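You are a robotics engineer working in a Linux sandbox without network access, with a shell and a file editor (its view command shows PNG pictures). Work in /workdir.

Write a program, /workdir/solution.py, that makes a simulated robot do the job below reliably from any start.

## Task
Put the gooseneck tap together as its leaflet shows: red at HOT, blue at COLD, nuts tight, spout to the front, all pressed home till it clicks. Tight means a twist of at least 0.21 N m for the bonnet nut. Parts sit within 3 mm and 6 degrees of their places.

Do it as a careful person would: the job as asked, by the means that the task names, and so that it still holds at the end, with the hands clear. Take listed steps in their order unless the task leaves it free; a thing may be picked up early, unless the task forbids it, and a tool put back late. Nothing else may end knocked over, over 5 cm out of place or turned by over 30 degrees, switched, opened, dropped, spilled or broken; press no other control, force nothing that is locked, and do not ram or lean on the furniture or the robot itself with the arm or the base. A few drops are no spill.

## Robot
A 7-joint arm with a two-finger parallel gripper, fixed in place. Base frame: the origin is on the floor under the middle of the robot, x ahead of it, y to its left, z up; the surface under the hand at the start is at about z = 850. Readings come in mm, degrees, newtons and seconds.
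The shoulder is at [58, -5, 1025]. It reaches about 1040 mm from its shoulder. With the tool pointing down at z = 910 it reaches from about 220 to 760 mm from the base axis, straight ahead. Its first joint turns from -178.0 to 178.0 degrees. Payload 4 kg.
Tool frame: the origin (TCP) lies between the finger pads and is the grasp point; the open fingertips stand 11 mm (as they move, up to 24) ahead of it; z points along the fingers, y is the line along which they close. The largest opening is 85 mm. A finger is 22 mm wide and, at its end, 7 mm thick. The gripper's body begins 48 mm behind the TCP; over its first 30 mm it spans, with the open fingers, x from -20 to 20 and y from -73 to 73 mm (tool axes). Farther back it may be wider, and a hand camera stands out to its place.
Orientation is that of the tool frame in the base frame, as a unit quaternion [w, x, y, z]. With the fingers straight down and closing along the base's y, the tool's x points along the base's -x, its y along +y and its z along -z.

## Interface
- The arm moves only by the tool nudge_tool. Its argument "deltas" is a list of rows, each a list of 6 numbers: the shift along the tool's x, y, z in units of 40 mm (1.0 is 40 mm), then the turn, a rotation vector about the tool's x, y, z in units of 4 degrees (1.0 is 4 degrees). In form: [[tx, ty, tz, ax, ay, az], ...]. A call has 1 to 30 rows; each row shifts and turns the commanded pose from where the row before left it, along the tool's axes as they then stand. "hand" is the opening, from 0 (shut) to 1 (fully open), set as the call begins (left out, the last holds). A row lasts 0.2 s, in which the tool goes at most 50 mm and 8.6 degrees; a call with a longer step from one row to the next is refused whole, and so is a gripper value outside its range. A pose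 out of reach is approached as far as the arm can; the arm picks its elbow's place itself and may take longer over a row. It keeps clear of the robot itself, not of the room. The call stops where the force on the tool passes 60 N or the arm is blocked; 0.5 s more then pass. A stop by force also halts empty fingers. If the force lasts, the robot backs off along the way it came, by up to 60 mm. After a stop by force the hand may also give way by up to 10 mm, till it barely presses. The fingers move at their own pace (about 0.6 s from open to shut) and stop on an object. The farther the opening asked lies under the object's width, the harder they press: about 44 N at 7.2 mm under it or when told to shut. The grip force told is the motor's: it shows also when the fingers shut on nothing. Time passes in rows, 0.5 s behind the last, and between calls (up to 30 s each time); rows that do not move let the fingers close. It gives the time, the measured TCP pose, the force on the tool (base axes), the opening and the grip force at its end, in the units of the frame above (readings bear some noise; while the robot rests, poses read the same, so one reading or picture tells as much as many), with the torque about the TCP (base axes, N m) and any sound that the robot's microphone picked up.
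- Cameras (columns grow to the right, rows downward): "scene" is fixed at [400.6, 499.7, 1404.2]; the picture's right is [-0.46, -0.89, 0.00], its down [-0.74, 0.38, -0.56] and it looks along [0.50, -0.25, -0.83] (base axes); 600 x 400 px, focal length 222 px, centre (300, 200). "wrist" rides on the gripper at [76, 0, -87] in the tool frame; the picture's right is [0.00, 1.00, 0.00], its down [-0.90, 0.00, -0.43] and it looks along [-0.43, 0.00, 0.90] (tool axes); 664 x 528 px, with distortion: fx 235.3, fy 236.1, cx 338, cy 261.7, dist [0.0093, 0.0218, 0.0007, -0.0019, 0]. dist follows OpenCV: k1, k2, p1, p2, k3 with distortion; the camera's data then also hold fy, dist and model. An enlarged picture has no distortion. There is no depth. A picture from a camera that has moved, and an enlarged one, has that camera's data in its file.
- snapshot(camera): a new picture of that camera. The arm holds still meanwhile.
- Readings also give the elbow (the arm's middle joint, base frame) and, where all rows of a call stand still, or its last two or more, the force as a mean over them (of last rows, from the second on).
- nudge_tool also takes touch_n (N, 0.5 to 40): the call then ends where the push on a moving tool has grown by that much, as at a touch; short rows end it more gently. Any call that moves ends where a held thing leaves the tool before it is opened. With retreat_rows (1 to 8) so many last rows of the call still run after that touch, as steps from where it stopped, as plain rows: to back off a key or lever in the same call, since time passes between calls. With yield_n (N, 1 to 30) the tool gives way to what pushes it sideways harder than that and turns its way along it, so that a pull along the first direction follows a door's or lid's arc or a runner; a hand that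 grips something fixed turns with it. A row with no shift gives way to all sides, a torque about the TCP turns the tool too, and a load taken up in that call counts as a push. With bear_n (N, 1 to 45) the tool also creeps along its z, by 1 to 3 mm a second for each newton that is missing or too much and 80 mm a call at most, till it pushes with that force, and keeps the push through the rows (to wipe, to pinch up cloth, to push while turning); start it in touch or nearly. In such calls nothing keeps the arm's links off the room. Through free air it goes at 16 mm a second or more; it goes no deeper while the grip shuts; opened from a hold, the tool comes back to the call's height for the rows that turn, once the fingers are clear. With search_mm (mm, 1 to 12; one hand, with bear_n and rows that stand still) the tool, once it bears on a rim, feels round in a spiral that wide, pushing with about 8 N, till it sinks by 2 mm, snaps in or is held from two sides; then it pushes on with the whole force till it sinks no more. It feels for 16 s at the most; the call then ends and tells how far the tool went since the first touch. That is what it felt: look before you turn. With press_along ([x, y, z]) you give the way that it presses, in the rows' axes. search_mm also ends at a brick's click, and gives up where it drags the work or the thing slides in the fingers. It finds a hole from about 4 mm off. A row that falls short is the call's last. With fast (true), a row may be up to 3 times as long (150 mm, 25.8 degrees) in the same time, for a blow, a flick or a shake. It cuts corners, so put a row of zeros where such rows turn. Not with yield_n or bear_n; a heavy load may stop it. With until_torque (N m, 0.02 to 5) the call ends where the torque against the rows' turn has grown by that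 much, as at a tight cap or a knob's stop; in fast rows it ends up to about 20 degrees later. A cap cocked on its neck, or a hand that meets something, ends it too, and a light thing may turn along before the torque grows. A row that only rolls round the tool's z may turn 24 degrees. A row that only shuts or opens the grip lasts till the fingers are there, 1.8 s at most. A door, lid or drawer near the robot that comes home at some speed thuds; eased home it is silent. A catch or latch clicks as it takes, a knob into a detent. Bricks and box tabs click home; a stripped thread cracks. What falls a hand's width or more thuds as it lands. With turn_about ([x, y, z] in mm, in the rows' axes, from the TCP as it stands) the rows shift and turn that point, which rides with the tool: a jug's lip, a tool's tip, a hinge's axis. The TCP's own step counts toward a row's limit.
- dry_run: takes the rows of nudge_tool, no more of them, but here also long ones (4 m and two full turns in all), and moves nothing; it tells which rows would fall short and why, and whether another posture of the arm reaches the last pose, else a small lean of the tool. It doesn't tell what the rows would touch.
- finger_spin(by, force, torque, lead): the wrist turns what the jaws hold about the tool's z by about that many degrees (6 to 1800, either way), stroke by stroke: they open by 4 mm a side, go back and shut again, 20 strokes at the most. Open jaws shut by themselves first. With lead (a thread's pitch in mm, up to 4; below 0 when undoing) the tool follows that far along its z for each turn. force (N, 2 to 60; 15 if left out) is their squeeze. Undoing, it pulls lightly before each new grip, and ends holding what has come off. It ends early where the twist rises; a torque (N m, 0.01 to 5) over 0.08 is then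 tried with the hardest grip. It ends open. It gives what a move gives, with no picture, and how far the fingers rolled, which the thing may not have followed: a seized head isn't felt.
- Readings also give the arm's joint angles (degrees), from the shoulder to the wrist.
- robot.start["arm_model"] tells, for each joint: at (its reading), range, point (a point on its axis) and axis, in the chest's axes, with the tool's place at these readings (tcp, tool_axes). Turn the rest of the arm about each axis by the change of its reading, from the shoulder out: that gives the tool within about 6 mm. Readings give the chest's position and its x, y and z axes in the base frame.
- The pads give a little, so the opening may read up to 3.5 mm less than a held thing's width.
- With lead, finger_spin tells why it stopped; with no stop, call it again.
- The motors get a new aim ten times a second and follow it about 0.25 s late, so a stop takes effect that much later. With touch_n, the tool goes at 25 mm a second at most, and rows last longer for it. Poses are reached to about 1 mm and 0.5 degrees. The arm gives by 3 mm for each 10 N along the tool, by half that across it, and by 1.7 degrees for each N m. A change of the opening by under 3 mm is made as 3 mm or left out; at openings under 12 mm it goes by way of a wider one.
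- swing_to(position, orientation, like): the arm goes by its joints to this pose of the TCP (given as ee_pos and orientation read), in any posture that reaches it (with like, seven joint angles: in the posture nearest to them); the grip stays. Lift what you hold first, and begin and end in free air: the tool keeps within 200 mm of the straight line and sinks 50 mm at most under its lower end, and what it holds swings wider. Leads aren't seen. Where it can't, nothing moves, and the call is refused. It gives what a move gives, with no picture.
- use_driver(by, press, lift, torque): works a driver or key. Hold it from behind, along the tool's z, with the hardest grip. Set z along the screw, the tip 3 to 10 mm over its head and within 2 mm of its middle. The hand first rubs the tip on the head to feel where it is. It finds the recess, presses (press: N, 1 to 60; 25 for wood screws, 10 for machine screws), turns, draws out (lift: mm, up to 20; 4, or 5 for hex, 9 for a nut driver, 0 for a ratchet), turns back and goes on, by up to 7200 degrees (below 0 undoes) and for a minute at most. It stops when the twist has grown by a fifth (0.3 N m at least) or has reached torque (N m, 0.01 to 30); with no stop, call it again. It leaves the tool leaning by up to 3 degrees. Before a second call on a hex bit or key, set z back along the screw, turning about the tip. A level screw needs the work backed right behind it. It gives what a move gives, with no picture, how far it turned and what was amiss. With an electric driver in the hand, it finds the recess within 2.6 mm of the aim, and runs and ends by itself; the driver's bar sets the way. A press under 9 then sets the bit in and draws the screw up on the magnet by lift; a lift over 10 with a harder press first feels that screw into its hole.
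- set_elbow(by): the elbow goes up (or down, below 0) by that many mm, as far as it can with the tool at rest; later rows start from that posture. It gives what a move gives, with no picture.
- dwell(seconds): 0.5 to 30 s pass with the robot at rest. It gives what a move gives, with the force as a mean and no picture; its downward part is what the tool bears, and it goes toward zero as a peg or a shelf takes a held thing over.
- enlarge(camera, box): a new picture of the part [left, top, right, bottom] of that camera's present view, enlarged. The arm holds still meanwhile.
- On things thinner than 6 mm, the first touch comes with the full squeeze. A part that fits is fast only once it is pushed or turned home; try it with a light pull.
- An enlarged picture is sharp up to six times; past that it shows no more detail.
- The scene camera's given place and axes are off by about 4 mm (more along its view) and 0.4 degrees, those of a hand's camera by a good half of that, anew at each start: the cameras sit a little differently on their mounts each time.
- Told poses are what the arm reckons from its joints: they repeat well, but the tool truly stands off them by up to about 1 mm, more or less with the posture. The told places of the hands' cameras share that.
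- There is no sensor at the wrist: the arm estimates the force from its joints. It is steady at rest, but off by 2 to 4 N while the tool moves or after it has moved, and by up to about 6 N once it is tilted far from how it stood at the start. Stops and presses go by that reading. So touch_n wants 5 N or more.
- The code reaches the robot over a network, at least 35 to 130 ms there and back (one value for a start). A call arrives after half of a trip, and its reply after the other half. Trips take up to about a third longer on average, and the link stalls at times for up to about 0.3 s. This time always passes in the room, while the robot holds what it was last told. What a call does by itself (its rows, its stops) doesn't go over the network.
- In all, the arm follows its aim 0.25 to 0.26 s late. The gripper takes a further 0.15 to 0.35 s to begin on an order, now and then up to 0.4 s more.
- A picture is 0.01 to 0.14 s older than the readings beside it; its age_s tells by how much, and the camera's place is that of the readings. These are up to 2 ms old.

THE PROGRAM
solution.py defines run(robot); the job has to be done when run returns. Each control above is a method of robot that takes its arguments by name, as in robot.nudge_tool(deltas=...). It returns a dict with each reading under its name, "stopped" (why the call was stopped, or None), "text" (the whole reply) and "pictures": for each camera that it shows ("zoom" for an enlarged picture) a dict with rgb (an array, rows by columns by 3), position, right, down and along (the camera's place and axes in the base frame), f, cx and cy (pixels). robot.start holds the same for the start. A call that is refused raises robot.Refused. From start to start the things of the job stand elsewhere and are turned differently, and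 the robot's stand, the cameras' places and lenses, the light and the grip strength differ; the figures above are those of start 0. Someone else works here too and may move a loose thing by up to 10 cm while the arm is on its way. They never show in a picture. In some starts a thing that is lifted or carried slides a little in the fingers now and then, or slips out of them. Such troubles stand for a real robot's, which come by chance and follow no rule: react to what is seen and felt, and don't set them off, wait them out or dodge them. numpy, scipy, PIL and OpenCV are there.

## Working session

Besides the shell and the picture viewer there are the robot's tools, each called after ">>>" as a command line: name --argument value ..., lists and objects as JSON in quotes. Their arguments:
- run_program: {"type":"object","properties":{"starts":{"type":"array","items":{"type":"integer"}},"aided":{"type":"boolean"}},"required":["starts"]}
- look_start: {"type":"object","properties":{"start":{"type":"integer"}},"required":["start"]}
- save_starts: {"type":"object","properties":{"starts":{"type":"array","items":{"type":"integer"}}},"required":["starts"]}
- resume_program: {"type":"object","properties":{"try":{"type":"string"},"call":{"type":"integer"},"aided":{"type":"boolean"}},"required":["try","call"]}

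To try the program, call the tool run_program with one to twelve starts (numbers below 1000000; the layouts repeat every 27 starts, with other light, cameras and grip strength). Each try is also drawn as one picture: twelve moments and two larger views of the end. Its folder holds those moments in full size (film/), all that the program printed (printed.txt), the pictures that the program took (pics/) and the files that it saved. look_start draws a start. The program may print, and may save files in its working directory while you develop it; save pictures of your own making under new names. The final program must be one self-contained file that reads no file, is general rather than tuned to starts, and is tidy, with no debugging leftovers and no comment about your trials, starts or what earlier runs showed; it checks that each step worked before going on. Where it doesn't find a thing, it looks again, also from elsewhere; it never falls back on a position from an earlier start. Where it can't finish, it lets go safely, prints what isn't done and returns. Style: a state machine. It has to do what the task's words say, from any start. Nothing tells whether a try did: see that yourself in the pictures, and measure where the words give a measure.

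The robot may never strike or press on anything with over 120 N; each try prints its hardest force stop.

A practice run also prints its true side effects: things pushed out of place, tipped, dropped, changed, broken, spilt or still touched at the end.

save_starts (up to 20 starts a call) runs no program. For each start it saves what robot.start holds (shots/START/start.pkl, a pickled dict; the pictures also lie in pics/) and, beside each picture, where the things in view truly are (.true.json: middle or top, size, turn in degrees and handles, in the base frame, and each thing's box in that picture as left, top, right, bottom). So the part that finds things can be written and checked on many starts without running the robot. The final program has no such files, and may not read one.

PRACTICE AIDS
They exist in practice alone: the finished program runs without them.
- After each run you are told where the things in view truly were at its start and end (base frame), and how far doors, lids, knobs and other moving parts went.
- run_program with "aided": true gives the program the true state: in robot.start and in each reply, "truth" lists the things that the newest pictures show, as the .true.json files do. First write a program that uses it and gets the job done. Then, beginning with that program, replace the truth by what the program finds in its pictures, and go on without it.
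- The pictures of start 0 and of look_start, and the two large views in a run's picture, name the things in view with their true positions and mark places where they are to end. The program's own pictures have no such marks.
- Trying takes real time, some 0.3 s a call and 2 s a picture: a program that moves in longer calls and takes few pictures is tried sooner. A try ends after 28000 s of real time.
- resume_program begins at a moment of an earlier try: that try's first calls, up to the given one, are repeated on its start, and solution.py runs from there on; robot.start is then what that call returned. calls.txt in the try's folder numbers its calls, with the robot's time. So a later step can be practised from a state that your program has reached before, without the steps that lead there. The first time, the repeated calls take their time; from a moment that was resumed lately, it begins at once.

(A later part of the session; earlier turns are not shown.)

```bash
cd /workdir; ls; ls dev; cat dev/mk.sh; cat dev/tail.py; cat dev/lg.sh; wc -l src/*.py
```

```text
__pycache__
dev
pics
runs
shots
solution.py
src
start0
__pycache__
arm0.py
b1.py
base.py
cal1.py
cal2.py
cal3.py
cal4.py
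cal5.py
col.py
e1.py
e2.py
e3.py
e4.py
e5.py
e6.py
e7.py
e8.py
ed.py
f1.py
f2.py
f3.py
h1.py
h2.py
h3.py
h4.py
ih.py
ih2.py
lg.sh
lib.py
m1.png
m2.png
m3.png
m4.png
meas.py
meas2.py
mech1.py
mech2.py
mech3.py
mech4.py
mechlib.py
mk.sh
mont.py
mounts.pkl
o1.py
o1.txt
o2.txt
off.py
p1.py
p2.py
p3.py
p4.py
r1.py
show.py
surv1.py
sv.py
sv2.py
t1.py
t10.py
t11.py
t2.py
t3.py
t4.py
t5.py
t6.py
t7.py
t8.py
t9.py
tail.py
tr1.py
tr2.py
tune.py
tune_bell.png
tune_handle.png
tune_rod.png
tune_spout.png
vis0.py
#!/bin/bash
# mk.sh [RUN STEP]: development build (resuming at that step of that run); mk.sh final: the plain program
cd /workdir
if [ "$1" = final ]; then cat src/[a-y]_*.py | grep -v '#dev$' > solution.py
else cat src/[a-y]_*.py dev/tail.py > solution.py
  if [ -n "$1" ]; then echo "RESUME='/workdir/runs/$1/state_$2.pkl'" >> solution.py; grep "#### step $2 " runs/$1/log.txt; else echo "RESUME=None" >> solution.py; fi
fi
python3 -m py_compile solution.py && wc -l solution.py


# ---- development only: logging ----
import os, pickle, time, json, traceback, re
np.set_printoptions(precision=2, suppress=True, linewidth=250)
_LOG = open('log.txt', 'a')
_VIEWS = []
_ROBOT = [None]
_T0 = time.time()
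def note(*a, loud=False):
    line = re.sub(r'np\.float\d+\(([^)]*)\)', r'\1', ' '.join(map(str, a))).replace('array', '')
    line = re.sub(r'\s+', ' ', line).replace('[ ', '[').replace(' ]', ']').replace(' ,', ',')
    print(f"[{getattr(_ROBOT[0], '_n', 0) - 1} {time.time() - _T0:.0f}s]", line, file=_LOG, flush=True)
    if loud: print(line[:150])
log = note
_STD = ('time_s', 'ee_pos', 'orientation', 'contact_force', 'moment', 'gripper_width', 'finger_force', 'joint angles', 'elbow', 'chest position', 'chest axes', "joints allow a turn about the tool's z of")
def _call(self, control, **kw):
    _ROBOT[0] = self.robot
    o = getattr(self.robot, control)(**kw)
    self.read(o); self.aim = self.tool
    extra = [l for l in o['text'].split('\n') if l.split(':')[0] not in _STD and l.strip()]
    k = {a: (len(b) if a == 'deltas' else np.round(b, 2).tolist()) for a, b in kw.items() if a not in ('press_along', 'like', 'orientation')}
    note('.', control[:6], str(k).replace("'", ""), f"p={self.tool.p} yaw={self.tool.yaw:.0f} tilt={180 - self.tool.tilt:.1f} F={self.force} M={self.moment} w={self.opening}/{o['finger_force']} q={self.joints.round().astype(int)}", (o['stopped'] or '')[:60], [l[:150] for l in extra if not l.startswith(('stopped', 'mean force'))] or '')
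Arm.call = _call
_take = Eye.take
def _take2(self, point, radius):
    _ROBOT[0] = self.arm.robot
    v = _take(self, point, radius)
    v.n = self.arm.robot._n - 1
    _VIEWS.append(dict(n=v.n, f=v.f, c=v.centre, camera=(v.camera.p, v.camera.R), tool=(self.arm.tool.p, self.arm.tool.R), w=self.arm.opening, point=point, radius=radius))
    pickle.dump(_VIEWS, open('views.pkl', 'wb'))
    note('. picture', np.round(point), round(radius), 'from', np.round(v.camera.p))
    return v
Eye.take = _take2
START = int(os.getcwd().split('start')[-1].split('_')[0]) if 'start' in os.getcwd() else -1
def truth(name):
    th = {}
    for cam in ('scene', 'wrist'):
        for t in json.load(open(f'/workdir/shots/{START % 27}/pics/000_{cam}.true.json'))['things']:
            if name in t['name']: th[tuple(t['centre'])] = t
    return list(th.values())
def true_place(name, p):
    t = min(truth(name), key=lambda t: norm(p - t['centre']), default=None)
    return t and f"| truth off {(p - t['centre']).round(1)} yaw {t['yaw']} tilt {t['tilt']}"

def _state(job):
    P = lambda p: None if p is None else (p.p, p.R)
    return dict(error=P(job.eye.error), offsets=job.eye.offsets, table=job.bench.table, headroom=job.bench.headroom, leaflet=P(job.leaflet.pose), body=P(job.body.pose),
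                loose=[(p.kind.name, P(p.pose)) for p in job.loose], mounted=[P(m.frame) for m in job.mounted],
                trays=[P(t.pose) for t in job.trays], lens={k: v for k, v in job.eye.lens.items()}, model=job.robot.start['arm_model'])
def _restore(job, s):
    P = lambda p: None if p is None else Pose(*p)
    job.eye.error, job.eye.offsets, job.bench.table, job.bench.headroom, job.leaflet.pose, job.body.pose = P(s['error']), s['offsets'], s['table'], s['headroom'], P(s['leaflet']), P(s['body'])
    kinds = {k.name: k for k, _ in STEPS}
    job.loose = [Part(kinds[n]) for n, _ in s['loose']]
    for p, (_, q) in zip(job.loose, s['loose']): p.pose = P(q)
    job.mounted = [Placed(k.shape, P(q)) for (k, _), q in zip(STEPS, s['mounted'])]
    job.body.shape = Shape(BODY.solids + job.mounted, BODY.lines)
    job.bench.things = [job.leaflet, job.body] + job.trays + job.loose
    for t, q in zip(job.trays, s.get('trays', ())): t.pose = P(q)
    job.sweeps = 1
_next = Job.next
def _next2(self):
    n = self.robot._n - 1
    pickle.dump(_state(self), open(f'state_{len(self.mounted)}.pkl', 'wb'))
    note('#### step', len(self.mounted), 'after call', n)
    return _next(self)
Job.next = _next2
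def run(robot):
    try:
        if RESUME:
            s = pickle.load(open(RESUME, 'rb'))
            robot.start.setdefault('arm_model', s['model']); robot.start['pictures'] = dict(wrist=s['lens'])
            job = Job(robot); _restore(job, s); job.survey = lambda: State.NEXT
        else:
            job = Job(robot)
        job.run()
        note('finished')
    except Exception:
        note(traceback.format_exc()); print(traceback.format_exc())
LAY = {}
_plans = Planner.plans
def _plans2(self, part, seat, toll):
    """practice: lay a part gently on its side first"""
    if part.kind.name not in LAY: return _plans(self, part, seat, toll)
    tilt, out, obs = LAY.pop(part.kind.name), [], self.bench.obstacles(part)
    for pitch, (hold, side) in itertools.product((36, -45, -53), self.sides(part)):
        if part.kind is SPOUT_KIND and side % 180: continue
        R = pointing_down(side, pitch)
        g = self.grip(part, hold, R, self.laid(part.kind, Pose((0, 0, 0), R), tilt).shifted(-UP * 1.2), 7, obs)
        if g is not None: out.append(self.plan(part, hold, g, obs, 0, tilt))
    out = sorted((p for p in out if p.cost < np.inf), key=lambda p: p.cost)
    return [p for p in out[:8] if self.releases(part, p.hold, p.grip, tilt, obs)] or _plans(self, part, seat, toll)
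Planner.plans = _plans2
#!/bin/bash
d=$(ls -d /workdir/runs/$1* | tail -1)
grep -vE '^\[[^]]*\] \. ' $d/log.txt | cut -c1-${2:-200}
  254 src/a_geometry.py
  215 src/b_models.py
  233 src/c_vision.py
  138 src/d_arm.py
  181 src/e_bench.py
  119 src/f_eye.py
  167 src/g_finder.py
  169 src/h_planner.py
  424 src/j_job.py
 1900 total
```

```bash
cd /workdir; cat src/j_job.py
```

```text
# ---------------------------------------------------------------------------------------------
# The job
# ---------------------------------------------------------------------------------------------

State = enum.Enum("State", "SURVEY NEXT LOCATE PICK SET_DOWN INSERT SCREW CHECK PRESS INSPECT RECOVER GIVE_UP DONE")


class Job:
    """The state machine. Each state has a method of its name, which returns the next state."""
    PATIENCE = 10    # the setbacks that one step may have
    TIGHT = 0.45     # N m
    DOWN = 1.8       # the most that a part which is home may seem to stand over its seat

    def __init__(self, robot):
        self.robot, self.arm = robot, Arm(robot)
        self.bench = Bench(self.arm)
        self.leaflet, self.body = Thing(LEAFLET), Part(BODY_KIND)
        self.eye, self.finder, self.planner = Eye(self.arm, self.bench), Finder(self.bench, self.body), Planner(self.bench)
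        self.loose = [Part(kind) for kind, _ in STEPS]
        self.trays = list(self.bench.trays.values())
        self.bench.things = [self.leaflet, self.body] + self.trays + self.loose
        self.mounted = []    # a Placed solid for each step that is done
        self.part = self.plan = None
        self.setbacks = self.presses = self.set_downs = self.misses = self.sweeps = 0
        self.clicked = self.tight = False
        self.trouble = None

    def run(self):
        state = State.SURVEY
        while state is not State.DONE:
            note("==", state.name, self.part and self.part.kind.name)  #dev
            try:
                state = getattr(self, state.name.lower())()
            except (Setback, self.robot.Refused) as trouble:
                note("!! SETBACK", state.name, self.part and self.part.kind.name, trouble, loud=True)  #dev
                self.trouble, self.setbacks = trouble, self.setbacks + 1
                state = State.RECOVER if self.setbacks <= self.PATIENCE else State.GIVE_UP

    @property
    def place(self):
        """Where the part of this step belongs, in the body's frame."""
        kind, (x, y) = STEPS[len(self.mounted)]
        return Pose((x, y, kind.seat))

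    @property
    def seat(self):
        return self.body.pose @ self.place

    @property
    def carried(self):
        return self.arm.tool @ self.bench.grasp

    def gap(self, goal):
        """How far the held part is over that pose."""
        return self.carried.p[2] - goal.p[2]

    # ----- looking for things -----

    def sweep(self):
        """Pictures of the whole bench, each time from another side."""
        self.sweeps += 1
        x = 520 if self.leaflet.pose is None else np.clip(self.leaflet.pose.p[0] - 170, 430, 570)
        return self.eye.sweep(x, -90 if self.sweeps % 2 else 90)

    def review(self, part, views, centre, half):
        """Finds the part anew in wide views, and with it all else that is no longer where it was."""
        astray = [(thing, centre, half) for thing in [part] + self.trays if thing is part or thing.pose is None]
        for other in [self.body] + self.trays + self.loose:
            if other in self.bench.standing(part) and sum(v.inside(v.project(other.middle), 40) for v in views) > 1:
                if self.finder.fit(other, other.pose, views, 3)[0] < Finder.LIKELY:
                    astray.append((other, other.middle[:2], (120, 120)))
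        for other, _, _ in astray:
            other.pose = None
        for other, centre, half in sorted(astray, key=lambda a: -a[0].shape.radius):
            self.finder.find([other], views, centre, half)

    def pin_down(self, part):
        """Finds the part exactly: where it was last, or else around there, or else anywhere on the bench."""
        def confirmed():
            for _ in range(3):
                aim = part.middle
                if not self.finder.confirm(part, self.eye.looks(aim, min(part.shape.radius + 14, 90))):
                    break
                if norm(part.middle - aim) < 12:
                    return True
            return False

        if part.pose is not None and confirmed():
            return
        areas = [WHOLE_BENCH] if part.pose is None else [(part.middle[:2], (135, 135)), WHOLE_BENCH]
        for area in areas:
            part.decoys = []
            views = self.sweep() if area is WHOLE_BENCH else self.eye.looks(np.r_[area[0], self.bench.table + 20], 130, 340)
            part.upright &= self.setbacks == 0
            self.review(part, views, *area)
            while part.pose is not None and len(part.decoys) < 4:
                if confirmed():
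                    return
                part.decoys.append(part.middle)
                self.finder.find([part], views, *area)
        raise Setback(f"the {part.kind.name} is not to be found")

    def look_in_hand(self):
        shape = self.part.shape
        if self.finder.in_hand(self.eye.take(self.carried @ shape.middle, shape.radius + 10)) < 0.15:
            raise Setback("the part is not to be seen in the hand")

    # ----- moves that several states use -----

    def go_over(self, tools, opening=None, lift=0):
        """Goes over the first of these tool poses that there is a way to, and gives its index. If the opening that the
        hand is to have there is given, the handiest comes first."""
        obstacles = self.bench.obstacles(self.part)
        for index in range(len(tools)) if opening is None else self.planner.handiest(tools, opening, obstacles)[:5]:
            if self.bench.travel(self.bench.above(tools[index], lift)):
                return index
        raise Setback("there is no way to the place")

    def let_go(self, spare=7):
        self.part.pose, self.bench.held = self.carried, None
        self.arm.set_hand(max(self.bench.hold.width, self.arm.opening) + spare)
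        self.bench.withdraw()

    def holds(self):
        return -5 < self.arm.opening - self.bench.hold.width < 7

    def draw_from_holder(self):
        """Sets the held part upright, so that it does not wedge, and draws it out slowly."""
        part, arm = self.part, self.arm
        upright = arm.aim.turned(rotation_onto(part.pose.axis, UP), part.pose @ (0, 0, 11))
        arm.move(upright.shifted(UP * 2), 1)
        arm.move(upright.shifted(UP * 28), 2)

    def feed(self, goal, aside=np.zeros(3)):
        """Lowers the held part toward that pose until it bears, and feels for the opening if it meets a rim."""
        kind, arm, tool = self.part.kind, self.arm, goal @ self.bench.grasp.inverse()
        arm.move(tool.shifted(aside + UP * max(self.gap(goal), kind.entry + 15)))
        if not arm.move(tool.shifted(aside + UP * (kind.entry + 4)), 5, touch_n=8):
            raise Setback("something is in the way over the seat")
        entry = tool.shifted(UP * (kind.entry + 3))
        arm.move(entry)
        note("at entry", goal.local(self.carried.p), round(self.carried.tilt, 1))  #dev
        if norm((entry.p - arm.tool.p)[:2]) > 0.5:
            arm.move(arm.aim.shifted(entry.p - arm.tool.p))
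        for _ in range(5):
            before = self.gap(goal)
            arm.move(arm.aim.shifted(-UP * (before + 2)), 2.5, touch_n=6)
            note("touch at gap", round(self.gap(goal), 1), goal.local(self.carried.p))  #dev
            if not self.holds():
                break
            if self.gap(goal) < kind.engaged:
                return
            if self.gap(goal) > before - 2:    # only a touch that stops it twice is a rim
                arm.press(12, search_mm=4)
        raise Setback("the part has not gone in")

    def push_home(self):
        """Presses the held part until it clicks or is down; a keyed part is turned to and fro if it sticks."""
        kind, arm = self.part.kind, self.arm
        clicks = arm.clicks
        for force in np.unique(np.minimum((22, 30, 38, 45), kind.press)):
            if arm.clicks == clicks:
                arm.press(float(force))
        for turn in (5, -10, 15, -20, 10) if kind.period == 180 else ():
            if self.gap(self.seat) > 1.5:
                arm.press(kind.press, blend(arm.aim, arm.aim.turned(rot(UP * turn), self.carried.p), 5, 1))
        note("pressed to gap", round(self.gap(self.seat), 1), self.seat.local(self.carried.p), arm.clicks - clicks)  #dev
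        self.clicked = arm.clicks > clicks
        arm.press(1.5)

    # ----- the states -----

    def survey(self):
        """Finds the leaflet and the body, calibrates the camera on the body, and finds the loose parts."""
        self.bench.go_home()
        self.eye.error = Pose()
        views, scene = self.sweep(), self.robot.start["pictures"]["scene"]
        self.leaflet.pose = self.finder.find_leaflet(views + [View(scene, told_pose(scene))])
        if not self.finder.find([self.body], views, *WHOLE_BENCH):
            raise Setback("the tap body is not to be found")
        if self.eye.calibrate(self.body) < Finder.FOUND:
            raise Setback("the tap body does not look as it should")
        note("calibrated", self.eye.error.p, rotvec(self.eye.error.R), self.body.pose.p, self.body.pose.yaw, self.leaflet.pose.p)  #dev
        for view in views:
            view.camera = view.camera @ self.eye.error
        things = self.trays + self.loose
        for kind in sorted({thing.kind for thing in things}, key=lambda kind: (-kind.shape.radius, kind.name)):
            found = self.finder.find([thing for thing in things if thing.kind is kind], views, *WHOLE_BENCH)
            if found and kind is SPOUT_KIND:
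                self.bench.headroom = 70
        return State.NEXT

    def next(self):
        """Takes up the leaflet's next step."""
        self.setbacks = self.presses = self.set_downs = 0
        self.clicked = self.tight = False
        if len(self.mounted) == len(STEPS):
            return State.INSPECT
        parts = [part for part in self.loose if part.kind is STEPS[len(self.mounted)][0]]
        self.part = min(parts, key=lambda part: np.inf if part.pose is None else norm(part.pose.p))
        return State.LOCATE

    def locate(self):
        self.pin_down(self.part)
        return State.PICK

    def pick(self):
        """Takes the part by a grip that serves to put it in, or else to lay it down a better way."""
        part, arm, bench = self.part, self.arm, self.bench
        if self.set_downs > 6:
            raise Setback(f"the {part.kind.name} does not come to stand right")
        for self.plan in self.planner.plans(part, self.seat, 50 + 120 * max(0, self.set_downs - 1))[:6]:
            arm.set_hand(self.plan.opening)
            if bench.travel(bench.above(part.pose @ self.plan.grip)):
                break
            part.failed_grips.append(part.pose.R @ self.plan.grip.R)
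        else:
            if not self.at_seat():
                self.part = next((twin for twin in self.loose if twin.kind is part.kind and twin is not part), part)
            raise Setback(f"there is no way to grip the {part.kind.name}")
        grip, bench.hold = self.plan.grip, self.plan.hold
        note("plan", round(self.plan.cost), grip.p, round(grip.yaw), round(180 - grip.tilt), self.plan.opening, self.plan.release, round(180 - (part.pose @ grip).tilt))  #dev
        lowest = (part.pose @ grip @ hand_at(round(arm.opening)).corners)[:, 2].min()
        arm.move((part.pose @ grip).shifted(UP * (part.points[:, 2].max() + 14 - lowest)), 5, touch_n=8)
        if not self.finder.still_there(part, self.eye.take(part.middle, part.shape.radius + 8)):
            raise Setback(f"the {part.kind.name} is not where it was")
        part.upright, tool = False, part.pose @ grip
        if not arm.move(tool, 4, touch_n=8):
            arm.move(arm.aim.shifted(UP))
        if arm.tool.p[2] < tool.p[2] + np.ptp(bench.hold.span) / 2 + 1:
            arm.set_hand(0)
        if not self.holds():
            part.failed_grips.append(tool.R)
            raise Setback(f"the fingers have not got the {part.kind.name}")
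        grasp = arm.tool.inverse() @ part.pose
        bench.held, bench.grasp = part, grasp.shifted(-Y_AXIS * (grasp @ bench.hold.centre)[1])
        self.misses = 0
        if part.stowed:
            self.draw_from_holder()
        bench.withdraw()
        if not self.holds():
            raise Setback(f"the {part.kind.name} has slipped out")
        return State.INSERT if self.plan.release is None else State.SET_DOWN

    def set_down(self):
        """Sets the held part down, as nearly upright as the grip allows, to take it again by a better grip."""
        part, arm, bench = self.part, self.arm, self.bench
        self.look_in_hand()
        tilts, obstacles = [t for t in part.kind.releases if t >= (self.plan.release or 0)], bench.obstacles()
        choices = (self.planner.releases(part, bench.hold, bench.grasp.inverse(), tilt, obstacles) for tilt in tilts)
        tools = [tool for _, tool in next(filter(None, choices), [])]
        tool = tools[self.go_over(tools, lift=40)]
        note("release", tool.p, round(180 - tool.tilt), round((tool @ bench.grasp).tilt))  #dev
        if part.kind.holder and (tool @ bench.grasp).tilt < 20:
            self.look_in_hand()
            self.finder.still_there(bench.trays[part.kind.holder[0]], self.eye.take(bench.holder(part).p, 70))
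            self.feed(spun(self.carried.yaw, bench.holder(part).p))
        else:
            arm.move(tool.shifted(UP * 40), 10)
            arm.move(tool.shifted(-UP * 0.5), 3, touch_n=7)
        if not self.holds():
            raise Setback("the part has slipped out")
        self.let_go(10)
        self.set_downs += 1
        return State.LOCATE

    def insert(self):
        """Carries the part over its seat, looks at both, and puts it in."""
        kind, arm, bench = self.part.kind, self.arm, self.bench
        aside = Pose(-Y_AXIS * kind.sidestep)
        self.misses += 1
        for _ in range(3):
            tools = [self.seat @ aside @ spun(turn) @ bench.grasp.inverse() for turn in kind.seatings]
            turn = kind.seatings[self.go_over(tools, arm.opening + 7, kind.entry + 15)]
            self.look_in_hand()
            if self.carried.tilt < 3:
                break
        if not self.finder.still_there(self.body, self.eye.take(self.body.pose @ (self.place.p[0] / 3, 0, 65), 75)):
            self.pin_down(self.body)
            raise Setback("the tap body was not where it had been")
        self.feed(self.seat @ spun(turn), self.body.pose.R @ aside.p)
        if kind is not NUT_KIND:
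            self.push_home()
        elif arm.tool.tilt > 177 and bench.hold is NUT_HOLD:
            return State.SCREW
        self.let_go()
        return State.CHECK

    def screw(self):
        """Runs the nut down its thread, and tightens it with the hardest grip."""
        part, arm, bench = self.part, self.arm, self.bench
        if not bench.held:
            nut = spun(part.pose.yaw, np.r_[self.seat.p[:2], part.pose.p[2]])
            bench.hold = hold = NUT_HOLD
            grips = [Pose(UP * (hold.span[0] + fingertip(hold.width)), pointing_down(side)) for side in hold.sides]
            arm.set_hand(hold.width + 13)
            grip = grips[self.go_over([nut @ grip for grip in grips], arm.opening)]
            if not arm.move(nut @ grip, 4, touch_n=8):
                raise Setback("the fingers have not got round the nut")
            arm.set_hand(0)
            bench.held, bench.grasp = part, grip.inverse()
        for _ in range(4):
            arm.call("finger_spin", by=1440, force=15, torque=0.3, lead=1.6)
            if arm.stopped:
                break
        note("spun to gap", round(self.gap(self.seat), 1), self.seat.local(self.carried.p))  #dev
        slack = arm.moment[2]
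        arm.set_hand(0)
        for _ in range(7):
            arm.follow([arm.aim.turned(rot(-UP * 3), self.carried.p)])
            self.tight = min(arm.moment[2], arm.moment[2] - slack + 0.05) > self.TIGHT
            if self.tight:
                break
        note("tight", self.tight, arm.moment[2], slack)  #dev
        self.let_go(13)
        return State.CHECK

    def check(self):
        """Looks whether the part is home, and if it is not, what is left to do."""
        part, kind, body = self.part, self.part.kind, self.body
        part.pose, middle = self.seat, body.pose @ (self.place.p[0] / 2, 0, 85)
        views = self.eye.looks(middle, 80)
        if not self.finder.confirm(body, views):
            part.pose = None
            self.pin_down(body)
            part.pose = self.seat
            raise Setback("the tap body was not where it had been")
        score, part.pose = self.finder.in_seat(part, self.seat, views)
        if score < Finder.FOUND or part.pose.p[2] > self.seat.p[2] + self.DOWN:
            note("check again", round(score, 2), self.seat.local(part.pose.p))  #dev
            views += self.eye.looks(middle, 80, earlier=views)
            score, part.pose = self.finder.in_seat(part, self.seat, views)
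        if score < Finder.FOUND:
            score, part.pose = max((score, part.pose), self.finder.on_seat(part, self.seat, views), key=lambda f: f[0])
        gap, askew = part.pose.p[2] - self.seat.p[2], min(abs(wrap(part.pose.yaw - self.seat.yaw - turn)) for turn in kind.seatings)
        note("check", round(score, 2), self.seat.local(part.pose.p), round(part.pose.tilt, 1), round(askew, 1), self.clicked, self.tight)  #dev
        if score < Finder.LIKELY:
            part.pose = Pose(np.r_[self.seat.p[:2], self.bench.table])
            return State.LOCATE
        down, self.presses = gap < self.DOWN, self.presses + 1
        if down and (self.tight if kind is NUT_KIND else self.clicked or not kind.clicks or self.presses > 2):
            self.mounted.append(Placed(kind.shape, spun(part.pose.yaw - body.pose.yaw, self.place.p)))
            body.shape = Shape(BODY.solids + self.mounted, BODY.lines)
            self.loose.remove(part)
            self.bench.things.remove(part)
            return State.NEXT
        if self.presses > 6:
            self.setbacks = self.PATIENCE
            raise Setback(f"the {kind.name} does not go home")
        if gap < kind.engaged + 2 and kind is NUT_KIND:
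            return State.SCREW
        return State.PRESS if gap < kind.engaged + 2 and kind.flat_top and self.presses % 3 else State.PICK

    def press(self):
        """Presses on the part's top with the shut fingers."""
        arm, top = self.arm, np.r_[self.seat.p[:2], self.part.points[:, 2].max()]
        arm.set_hand(0)
        tools = [Pose(top + UP * fingertip(0), pointing_down(yaw)) for yaw in ALL_ROUND]
        tool, clicks = tools[self.go_over(tools, 0, 20)], arm.clicks
        arm.move(tool.shifted(-UP * 4), 3, touch_n=6)
        for force in (25, 35, 45):
            if arm.clicks == clicks:
                arm.press(force)
        self.clicked |= arm.clicks > clicks
        self.bench.withdraw()
        return State.CHECK

    def inspect(self):
        """A last look at the whole tap, which also leaves the hand clear of it."""
        self.part = None
        views = self.eye.looks(self.body.pose @ (0, -15, 110), 100, 300)
        if not self.finder.confirm(self.body, views):
            self.pin_down(self.body)
        print("The tap is put together.")
        return State.DONE

    def recover(self):
        """Backs off after a setback, and goes on from what the hand still holds."""
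        part, arm, bench = self.part, self.arm, self.bench
        arm.wait(2)
        if bench.held and not self.holds():
            part.pose, bench.held = self.carried, None
            part.pose = part.pose if self.at_seat() else Pose(np.r_[part.middle[:2], bench.table])
        if bench.hold and not bench.held:
            arm.set_hand(max(arm.opening, bench.hold.width + 7))
        bench.withdraw()
        if self.setbacks % 3 == 2 or arm.kinematics.margin(arm.joints) < 3:
            bench.go_home()
        if self.setbacks % 3 == 0 and part and part.pose is not None and not bench.held and not self.at_seat():
            self.review(part, self.sweep(), part.middle[:2], (60, 60))
        if self.body.pose is None and part:
            self.pin_down(self.body)
        if bench.held:
            regrip = self.plan.release is not None or self.misses > (3 if part.kind.holder else 1)
            return State.SET_DOWN if regrip and self.setbacks % 4 else State.INSERT
        if part:
            return State.CHECK if part.pose is None or self.at_seat() else State.LOCATE
        return State.INSPECT if self.mounted else State.SURVEY

    def at_seat(self):
        offset = self.part.pose.p - self.seat.p
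        return norm(offset[:2]) < 10 and offset[2] > -10

    def give_up(self):
        """Puts down what the hand holds, where it was taken from, and tells what is not done."""
        try:
            if self.bench.held:
                self.bench.withdraw()
                tool = self.part.pose @ self.plan.grip
                if self.bench.travel(self.bench.above(tool)):
                    self.arm.move(tool, 4, touch_n=7)
                    self.let_go()
            self.bench.withdraw()
        except (Setback, self.robot.Refused):
            pass
        missing = ", ".join(kind.name for kind, _ in STEPS[len(self.mounted):]) or "the last look"
        print(f"Stopped, because {self.trouble}. Not done: {missing}.")
        return State.DONE


def run(robot):
    Job(robot).run()
```

```bash
cd /workdir; cat src/h_planner.py src/g_finder.py
```

```text
# ---------------------------------------------------------------------------------------------
# Choosing grips
# ---------------------------------------------------------------------------------------------

# `release` is the tilt at which the part is to be set down, or None if it goes straight to its seat.
Plan = collections.namedtuple("Plan", "cost hold grip opening release")


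class Planner:
    """A grip is the tool's pose in the part's frame. The hand always comes straight down to it."""
    STEEPEST = 62    # the most that the hand may be pitched close to the table

    def __init__(self, bench):
        self.bench, self.kinematics = bench, bench.arm.kinematics

    def strain(self, tool, opening, obstacles):
        """How awkward it is to come down to this pose: 0 if easy, infinite if it can't be done."""
        margin = min(self.kinematics.margin(self.kinematics.posture(tool.shifted(UP * rise))) for rise in (0, 85))
        if margin < 7:
            return np.inf
        room = min(obstacles.from_hand(tool.shifted(UP * rise), opening) for rise in (0, 20, 45, 80))
        return np.inf if room < 1 else max(0, 25 - margin) + 4 * max(0, 9 - room)

    def handiest(self, tools, opening, obstacles):
        """The indices of those tool poses that can be reached, the handiest first."""
        costs = [self.strain(tool, opening, obstacles) + 0.02 * abs(wrap(tool.yaw - self.bench.arm.tool.yaw))
                 for tool in tools]
        return [i for i in np.argsort(costs) if costs[i] < np.inf]

    @staticmethod
    def sides(part):
        """The holds, each with a heading of the hand, at which the fingers close on the part level."""
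        high_side, sides = heading(part.pose.R[2]), []
        for hold in part.kind.holds:
            if not 14 < part.pose.tilt < 166:
                sides += [(hold, side) for side in hold.sides]
            elif hold.sides is ALL_ROUND:
                sides += [(hold, high_side), (hold, high_side + 180)]
            else:
                sides += [(hold, side) for side in hold.sides if abs(wrap(side - high_side, 180)) < 16]
        return sides

    def grip(self, part, hold, R, rest, drop, obstacles):
        """The grip with these tool axes at which the pads cover most of the part, or None. The fingertips stay off the
        surface it lies on and off its neighbours, and reach at most `drop` under zero when it is brought to `rest`."""
        if angle_between(part.pose.R @ R[:, 2], -UP) > self.STEEPEST:
            return None
        tip = fingertip(hold.width)
        across, depth = (g.ravel() for g in np.meshgrid(np.arange(-14, 14.1, 1), np.arange(-3, 14.1, 0.5)))
        places = hold.centre - np.outer(across, R[:, 0]) - np.outer(tip - depth, R[:, 2])
        corners = places[:, None] + np.array([(-PAD_HALF_WIDTH, 0, tip), (PAD_HALF_WIDTH, 0, tip)]) @ R.T
        on_pad = (np.outer(np.linspace(*hold.span, 9), UP) - places[:, None]) @ R
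        margins = np.minimum(PAD_HALF_WIDTH - np.abs(on_pad[..., 0]), tip - on_pad[..., 2])
        contact = np.clip(margins / 3, 0, 1).mean(1) * np.ptp(hold.span)
        under = np.maximum(-(rest @ corners)[..., 2].min(1), 0)
        floor = max(part.foot[2], self.bench.table)
        allowed = (under <= drop + 0.01) & ((part.pose @ corners)[..., 2].min(1) > floor + 1.2)
        near = (part.pose.local(obstacles.near(part.pose @ hold.centre, hold.width / 2 + 25)) - hold.centre) @ R
        x, _, z = near[np.abs(np.abs(near[:, 1]) - hold.width / 2 - 6) < 7].T
        allowed &= ~((np.abs(x + across[:, None]) < PAD_HALF_WIDTH + 3.5) & (z < depth[:, None] + 2.5)).any(1)
        merit = contact - 0.3 * under - 0.05 * np.hypot(across, depth - 8)
        merit[~allowed | (contact < 2.5)] = -np.inf
        grip = Pose(places[merit.argmax()], R)
        if merit.max() == -np.inf or hand_at(round(hold.width + 7)).distance(grip.local(part.kind.shape.surface)) < 0.5:
            return None
        return grip

    def plan(self, part, hold, grip, obstacles, cost, release):
        """The plan to take the part by this grip, with the fingers as wide as there is room for."""
        tool = part.pose @ grip
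        cost += hold.cost + 0.02 * abs(wrap(tool.yaw - self.bench.arm.tool.yaw))
        cost += sum(60 * (tool.R.T @ failed)[1, 1] ** 20 * max(tool.axis @ failed[:, 2], 0) ** 6
                    for failed in part.failed_grips)
        plans = [Plan(cost + self.strain(tool, opening, obstacles) + extra, hold, grip, opening, release)
                 for opening, extra in ((hold.width + 13, 0), (hold.width + 7, 6))]
        return min(plans, key=lambda plan: plan.cost)

    def plans_to_seat(self, part, seat, obstacles):
        """Grips by which the part can be put straight into its seat. The more they lean, the less exact they are."""
        kind, plans, at_seat = part.kind, [], {}
        for lean in (0, 6, 12, 24, 30, 36, 48, 60, 70, 80):
            base = lean ** 2 / 10 + 10 * (lean > 0)
            if min([plan.cost for plan in plans], default=np.inf) < base:
                break
            for pitch, (hold, side) in itertools.product({-lean, lean}, self.sides(part)):
                grip = self.grip(part, hold, pointing_down(side, pitch), Pose(-UP * hold.span[0]), 0, obstacles)
                if grip is None:
                    continue
                keys = [(hold, pitch, round(side + turn) % 360) for turn in kind.seatings]
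                for key, turn in zip(keys, kind.seatings):
                    if key not in at_seat:
                        at_seat[key] = self.strain(seat @ spun(turn) @ grip, hold.width + 7, obstacles)
                cost = base + min(at_seat[key] for key in keys)
                if cost < np.inf:
                    plans.append(self.plan(part, hold, grip, obstacles, cost, None))
        return plans

    @staticmethod
    def laid(kind, grip, tilt):
        """The part's pose when the hand pitches it to that tilt and it touches a floor at zero."""
        pitch = np.degrees(np.arctan2(-grip.R[2, 0], -grip.R[2, 2]))
        return kind.shape.resting(pointing_down(0, pitch - np.copysign(tilt, pitch)) @ grip.R.T)

    def spots(self, part, obstacles):
        """The few free places, on the trays or between them, at which the part is best set down; or else its own."""
        places = self.bench.floor(*WHOLE_BENCH, 10)
        places = places[self.bench.outside(places) < -45]
        room = obstacles.apart(places, 0) - part.shape.radius
        costs = np.abs(norm(places[:, :2]) - 520) / 2 + 5 * np.maximum(25 - room, 0)
        costs += 1.5 * np.maximum(130 - obstacles.apart(places, 20), 0) + 30 * (places[:, 2] == self.bench.table)
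        spots = []
        for i in np.argsort(costs):
            if len(spots) < 5 and room[i] > 0 and all(norm(places[i] - spot) > 80 for spot in spots):
                spots.append(places[i])
        return spots or [part.foot]

    def releases(self, part, hold, grip, tilt, obstacles):
        """The handiest tool poses that set the part down at that tilt, as (cost, pose). A part that is laid on its
        side is to point where the hand can come from, to stand it up."""
        laid, found = self.laid(part.kind, grip, tilt), []
        if 180 - (laid @ grip).tilt > self.STEEPEST:
            return []
        laid = laid.shifted(UP * max(0, 1.2 - (laid @ grip @ hand_at(round(hold.width)).corners)[:, 2].min()))
        if part.kind.holder and tilt == 0:
            holder = self.bench.holder(part)
            laid, spots = Pose(R=laid.R), [holder.p] if holder else []
        else:
            spots = self.spots(part, obstacles)
        for spot in spots:
            for pose in (spun(yaw, spot) @ laid for yaw in range(0, 360, 30)):
                cost = self.strain(pose @ grip, hold.width + 10, obstacles)
                if cost < np.inf and 80 < tilt < 100:
                    leans = pointing_down(heading(pose.axis), -53), pointing_down(heading(-pose.axis), 36)
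                    regrips = [Pose(pose @ hold.centre, R) @ Pose((0, 0, -14)) for R in leans]
                    cost += min(self.strain(tool, hold.width + 7, obstacles) for tool in regrips)
                found += [(cost, pose @ grip)] if cost < np.inf else []
            if sum(cost < 15 for cost, _ in found) > 3:
                break
        return sorted(found, key=lambda f: f[0])[:6]

    def plans_to_set_down(self, part, obstacles, toll, plans):
        """Adds grips by which the part can be set down nearer to upright, or else at a handier spot."""
        now, at_spot = part.pose.tilt, {}
        for tilt, lean in itertools.product(part.kind.releases, (0, 6, 12, 24, 36, 45, 53, 60)):
            base = toll + tilt / 2 + lean ** 2 / 100 + 100 * (tilt > max(now - 35, 0))
            if tilt > now + 45 or min([plan.cost for plan in plans], default=np.inf) < base:
                continue
            pitches = {round(sign * (now + way * lean)) for sign in (-1, 1) for way in (-1, 1)}
            pitches = [pitch for pitch in pitches if abs(abs(pitch) - tilt) <= self.STEEPEST and abs(pitch) <= 180]
            for pitch, (hold, side) in itertools.product(pitches, self.sides(part)):
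                R = pointing_down(side, pitch)
                rest = self.laid(part.kind, Pose((0, 0, 0), R), tilt).shifted(-UP * 1.2)
                grip = self.grip(part, hold, R, rest, 7 if tilt else 1, obstacles)
                if grip is None:
                    continue
                plan = self.plan(part, hold, grip, obstacles, base + (abs(pitch) - tilt) ** 2 / 100, tilt)
                if plan.cost < np.inf and (hold, pitch, tilt) not in at_spot:
                    releases = self.releases(part, hold, grip, tilt, obstacles)
                    at_spot[hold, pitch, tilt] = releases[0][0] if releases else np.inf
                plans.append(plan._replace(cost=plan.cost + at_spot.get((hold, pitch, tilt), np.inf)))
        return plans

    def plans(self, part, seat, toll):
        """All ways to take the part, the handiest first. `toll` is the cost of setting it down on the way."""
        obstacles = self.bench.obstacles(part)
        plans = self.plans_to_set_down(part, obstacles, toll, self.plans_to_seat(part, seat, obstacles))
        return sorted((plan for plan in plans if plan.cost < np.inf), key=lambda plan: plan.cost)


# ---------------------------------------------------------------------------------------------
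# Finding things
# ---------------------------------------------------------------------------------------------

class Finder:
    SURE = 0.5      # the least score of a fit that no look-alike reaches
    FOUND = 0.3     # of one that is believed
    LIKELY = 0.2    # and of one in a poor view, or of one that is expected
    GRAINS = (150, 6, 3), (90, 4, 6), (50, 3, 10), (27, 2.5, 10), (0, 2.2, 20)    # a radius, and the steps to search by

    def __init__(self, bench, body):
        self.bench, self.body = bench, body

    def screens(self, part):
        return [(t.shape, t.pose) for t in self.bench.standing(part)]

    def vacant(self, part, pose):
        """Whether no other thing stands there or just over it, nor a known look-alike."""
        points = pose @ part.shape.surface
        upper = points[:, 2] > (points[:, 2].min() + points[:, 2].max()) / 2
        over = points[:, None] + np.outer(range(0, 40, 4), UP)
        covered = self.bench.obstacles(part).tree.query(over, distance_upper_bound=3)[0].min(1) < 3
        known = any(norm(pose @ part.shape.middle - decoy) < 8 for decoy in part.decoys)
        return covered.mean() < 0.55 and covered[upper].mean() < 0.3 and not known

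    def score(self, part, pose, views):
        others = self.screens(part)
        return quality(part.shape, pose, views, others) * min(1, paint_share(part.shape, pose, views, others))

    def fit(self, part, guess, views, radius, turns=(0,)):
        """The best pose near the guess, as (score, pose). The part is taken to lean only where that fits better."""
        shape, middle, others = part.shape, guess @ part.shape.middle, self.screens(part)
        views = [v for v in views if v.inside(v.project(middle), 8)]
        views = sorted(views, key=lambda v: norm(v.camera.p - middle))[:4]
        guesses = [guess.turned(rot(UP * turn), middle) for turn in turns]
        start = search(shape, guesses, views, radius, max(1, radius / 8), others)[0][1]
        lean = min((start.tilt - rest.tilt for rest in part.kind.rests), key=abs)
        flat = start.turned(rot(unit(np.cross(UP, start.axis)) * -lean), start @ shape.middle)
        if not part.kind.holds:
            trials = [(Pose(np.r_[flat.p[:2], self.bench.table], flat.R), (5, 5, 0.1, 0.02, 0.02, 10), 0)]
        elif part.kind.holder and start.tilt < 20:
            trials = [(start, (5, 5, 1, 2, 2, 10), 0)]
        else:
            trials = [(flat, (5, 5, 3, 0.1, 0.1, 10), 0), (start, (5, 5, 3, 6, 6, 10), 0.04)]
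        fits = []
        for pose, spread, handicap in trials:
            pose = refine(shape, pose, views, spread, others, (2, 1.5, 1, 0.6, 0.4))
            if part.kind.holds and self.bench.outside(pose @ shape.middle) > 20:
                handicap += 0.18    # for there, unknown things may look like it
            fits.append((self.score(part, pose, views) - handicap, pose))
        return max(fits, key=lambda f: f[0])

    def in_holder(self, part, views):
        """The likeliest poses of the part in its holder; none if it has no holder that is known."""
        holder = self.bench.holder(part)
        guesses = [holder @ pose for pose in part.kind.headings(Pose(), 6) if holder]
        return [pose for _, pose in search(part.shape, guesses, views, 10, 1.5, self.screens(part), keep=2)]

    def candidates(self, part, views, centre, half):
        """Where the part may be within a rectangle, as (score, pose), the likeliest first."""
        kind, starts, found = part.kind, self.in_holder(part, views), []
        step, turn = next((step, turn) for least, step, turn in self.GRAINS if part.shape.radius > least)
        if not (starts and part.upright):
            guesses = [pose for rest in part.rests for pose in kind.headings(rest, turn)]
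            raised = [] if part.upright else [(self.body, 95, 45, 28), (self.body, 78, 26, 40)]
            places = self.bench.floor(centre, half, step, *raised)
            starts += scan(kind.sketch or part.shape, guesses, views, places, step, 14 if kind.holds else 4)
        for start in starts:
            if self.vacant(part, start):
                round_ = not kind.period and abs(start.axis[2]) > 0.99
                turns = np.array((0,) if round_ else (-turn / 2, 0, turn / 2))
                found += [self.fit(part, start, views, max(3, step), turns + alike) for alike in kind.likenesses]
        return sorted((f for f in found if self.vacant(part, f[1])), key=lambda f: -f[0])

    def find(self, parts, views, centre, half):
        """Gives parts of one kind the likeliest poses within a rectangle; tells whether there were enough."""
        found = self.candidates(parts[0], views, centre, half)
        note("find", parts[0].kind.name, [(round(s, 2), (p @ parts[0].shape.middle).round(), round(p.tilt)) for s, p in found[:3]])  #dev
        least = self.SURE if parts[0].kind.sketch else self.LIKELY
        for part in parts:
            part.pose = next((pose for score, pose in found if score > least and self.vacant(part, pose)), None)
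        return parts[-1].pose is not None

    def confirm(self, part, views):
        """Fits the part where it is thought to be, in close views; tells whether it is there."""
        kind = part.kind
        score, pose = self.fit(part, part.pose, views, 8, (-8, -4, 0, 4, 8) if kind.period else (0,))
        if kind.holds and not (part.stowed and score > self.FOUND):
            if score < 0.55 or kind.shape.radius < 15:
                rivals = self.candidates(part, views, pose @ part.shape.middle, [max(16, kind.shape.radius + 5)] * 2)
                score, pose = max([(score, pose)] + rivals, key=lambda f: f[0])
            if kind in (HOT_CARTRIDGE, COLD_CARTRIDGE):
                rolled = [pose @ spun(roll) for roll in np.arange(0, 180, 7.5)]
                score, pose = self.fit(part, search(part.shape, rolled, views, 0.5, 0.5, self.screens(part))[0][1], views, 1)
        note("confirm", kind.name, round(score, 2), (pose @ part.shape.middle).round(1), round(pose.yaw, 1), round(pose.tilt, 1), true_place(kind.name, pose @ part.shape.middle))  #dev
        if score > self.FOUND:
            part.pose = pose
        return score > self.FOUND

    def still_there(self, part, view):
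        """Corrects the part's pose by one close picture, unless other things hide it; tells whether it has stayed."""
        shape, others = part.shape, self.screens(part)
        if len(view.visible_edges(shape, part.pose, others)[0]) < 0.4 * len(view.visible_edges(shape, part.pose)[0]):
            return True
        near = search(shape, [part.pose], [view], 6, 0.75, others)[0][1]
        spread = 0.3, 0.3, 0.05, 0.02, 0.02, 30 / shape.radius
        pose = refine(shape, near, [view], spread, others, (1, 0.6, 0.4), part.pose)
        note("still", part.kind.name, round(self.score(part, pose, [view]), 2), near.p - part.pose.p, pose.p - part.pose.p, round(pose.yaw - part.pose.yaw, 2))  #dev
        if self.score(part, pose, [view]) < self.LIKELY or norm(near.p - part.pose.p) > 3:
            return False
        part.pose = pose
        return True

    def find_leaflet(self, views):
        guesses = [spun(yaw, (700, 120, TABLE_HEIGHT)) for yaw in range(-12, 13, 4)]
        pose = search(LEAFLET, guesses, views, 260, 5)[0][1]
        return refine(LEAFLET, pose, views, (20, 20, 1, 0.3, 0.3, 3), reaches=(8, 5, 3))

    def in_hand(self, view):
        """Fits the held part between the fingers; gives its score. The part is taken to have slid,
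        or even to have swung, only where that fits clearly better."""
        bench, tool = self.bench, self.bench.arm.tool
        shape, others, expected = bench.held.shape, self.screens(bench.held), tool @ bench.grasp
        shifts, pivot = disc(10, 1)[:, [0, 2, 1]] @ tool.R.T, expected @ bench.hold.centre
        swings = itertools.product((0, -3, 3, -6, 6), (0, -5, 5, -10, 10, -16, 16), (0,))
        guesses = [expected.turned(rot(tool.R @ swing), pivot) for swing in swings]
        scores = np.array([match(shape, guess, [view], shifts, 0.5, others, 150) for guess in guesses])
        scores -= 0.004 * norm(shifts)
        swing, shift = np.unravel_index(scores.argmax(), scores.shape)
        trials = [(expected, (0.3, 0.1, 0.3, 0.1, 0.2, 1), 0),
                  (expected.shifted(shifts[scores[0].argmax()]), (2, 0.1, 4, 0.1, 0.3, 4), 0.07),
                  (guesses[swing].shifted(shifts[shift]), (2, 0.6, 4, 3, 8, 5), 0.15)]
        fits = []
        for pose, spread, handicap in trials:
            pose = refine(shape, pose, [view], spread, others, (1, 0.6, 0.4), expected, tool.R)
            fits.append((quality(shape, pose, [view], others) - handicap, pose))
        note("in hand", [(round(s, 2), (tool.R.T @ (p.p - expected.p)).round(1), (tool.R.T @ rotvec(p.R @ expected.R.T)).round(1)) for s, p in fits])  #dev
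        score, pose = max(fits, key=lambda f: f[0])
        bench.grasp = tool.inverse() @ pose
        return score

    def in_seat(self, part, seat, views):
        """Fits the part in its seat, at any height at which it may have stuck; gives (score, pose)."""
        kind, others, top = part.kind, self.screens(part), part.shape.surface[:, 2].max()
        shifts = np.vstack([disc(kind.play, 1) + UP * rise for rise in range(-1, kind.entry + 3)])
        guesses = [seat @ pose for pose in kind.headings(Pose(), 6 if kind.period < 360 else 360)]
        scores = np.array([match(part.shape, guess, views, shifts, 0.5, others, 200) for guess in guesses])
        turn, best = np.unravel_index(scores.argmax(), scores.shape)
        x, y, rise = shifts[best]
        pose = guesses[turn].shifted(UP * rise).turned(rotation_onto(UP, np.array([x, y, top])))
        pose = refine(part.shape, pose, views, (0.5, 0.5, 3, 1, 1, 5), others)
        return self.score(part, pose, views), pose

    def on_seat(self, part, seat, views):
        """Fits the part as it may be perched askew over its seat; gives (score, pose)."""
        kind, others, found = part.kind, self.screens(part), []
        shifts = np.vstack([disc(9, 1.5) + UP * rise for rise in np.arange(0, kind.entry + 6, 1.5)])
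        leans = [np.eye(3)] + [rot(level(side) * tilt) for tilt in (8, 16, 26) for side in range(0, 360, 45)]
        for lean, turned in itertools.product(leans, kind.headings(Pose(), 12 if kind.period < 360 else 30)):
            guess = (seat @ turned).turned(lean, seat @ turned @ part.shape.middle)
            scores = match(part.shape, guess, views, shifts, 0.8, others, 60)
            found.append((scores.max(), guess.shifted(shifts[scores.argmax()])))
        poses = [refine(part.shape, pose, views, (3, 3, 3, 6, 6, 6), others, (2, 1.5, 1, 0.6, 0.4))
                 for _, pose in sorted(found, key=lambda f: -f[0])[:5]]
        return max(((self.score(part, pose, views), pose) for pose in poses), key=lambda f: f[0])
```

>>> resume_program --try "021_start28" --call 147

```text
start 28: the program ran to its end; ended at 1097 s after 310 calls; force stops 0; side effects: none; picture: runs/023_start28/film.png
truly, at the start (base frame, mm): tap body middle [577.0, 83.0, 885.0], turned 124.0 degrees; hot cartridge middle [451.0, 269.0, 886.0], turned -82.0 degrees; bell cover middle [649.0, 300.0, 877.0], turned -156.0 degrees; cold cartridge middle [495.0, 307.0, 886.0], turned -4.0 degrees; bell cover middle [646.0, 439.0, 877.0], turned 159.0 degrees; drain pull rod middle [509.0, 410.0, 894.0], turned -90.0 degrees; bonnet nut middle [540.0, 285.0, 862.0], turned 109.0 degrees; cross handle middle [428.0, -140.0, 863.0], turned 21.0 degrees; hot button middle [635.0, -351.0, 862.0], turned 153.0 degrees; bonnet nut middle [550.0, 335.0, 862.0], turned -90.0 degrees; cross handle middle [505.0, -198.0, 867.0], turned -91.0 degrees; cold button middle [494.0, -349.0, 862.0], turned 77.0 degrees; gooseneck spout middle [629.0, -270.0, 924.0], turned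 -2.0 degrees; tap parts tray middle [550.0, 340.0, 864.0], turned -90.0 degrees; gooseneck tap leaflet middle [812.0, 79.0, 983.0], turned -91.0 degrees
truly, at the end (base frame, mm): tap body middle [577.0, 83.0, 885.0], turned 124.0 degrees; bell cover middle [606.0, 41.0, 914.0], turned -168.0 degrees; bell cover middle [548.0, 125.0, 914.0], turned -168.0 degrees; drain pull rod middle [560.0, 71.0, 931.0], turned -19.0 degrees; cross handle middle [606.0, 40.0, 952.0], turned 34.0 degrees; hot button middle [605.0, 40.0, 966.0], turned 133.0 degrees; cross handle middle [548.0, 125.0, 952.0], turned 34.0 degrees; cold button middle [548.0, 125.0, 966.0], turned 75.0 degrees; gooseneck spout middle [603.0, 101.0, 962.0], turned 124.0 degrees; gooseneck tap leaflet middle [812.0, 79.0, 983.0], turned -91.0 degrees; tap trim tray middle [550.0, -283.0, 863.0], turned -92.0 degrees
truly, parts that move: saturday lid of the weekly pill box turns from 0 (shut) to 120 (open) degrees: -0 at the start, -0 to -0 on the way, -0 at the end; friday lid of the weekly pill box turns from 0 (shut) to 120 (open) degrees: -0 at the start, -0 to -0 on the way, -0 at the end
!! SETBACK PICK spout the fingers have not got the spout
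!! SETBACK PICK cross handle the fingers have not got the cross handle
The tap is put together.
```

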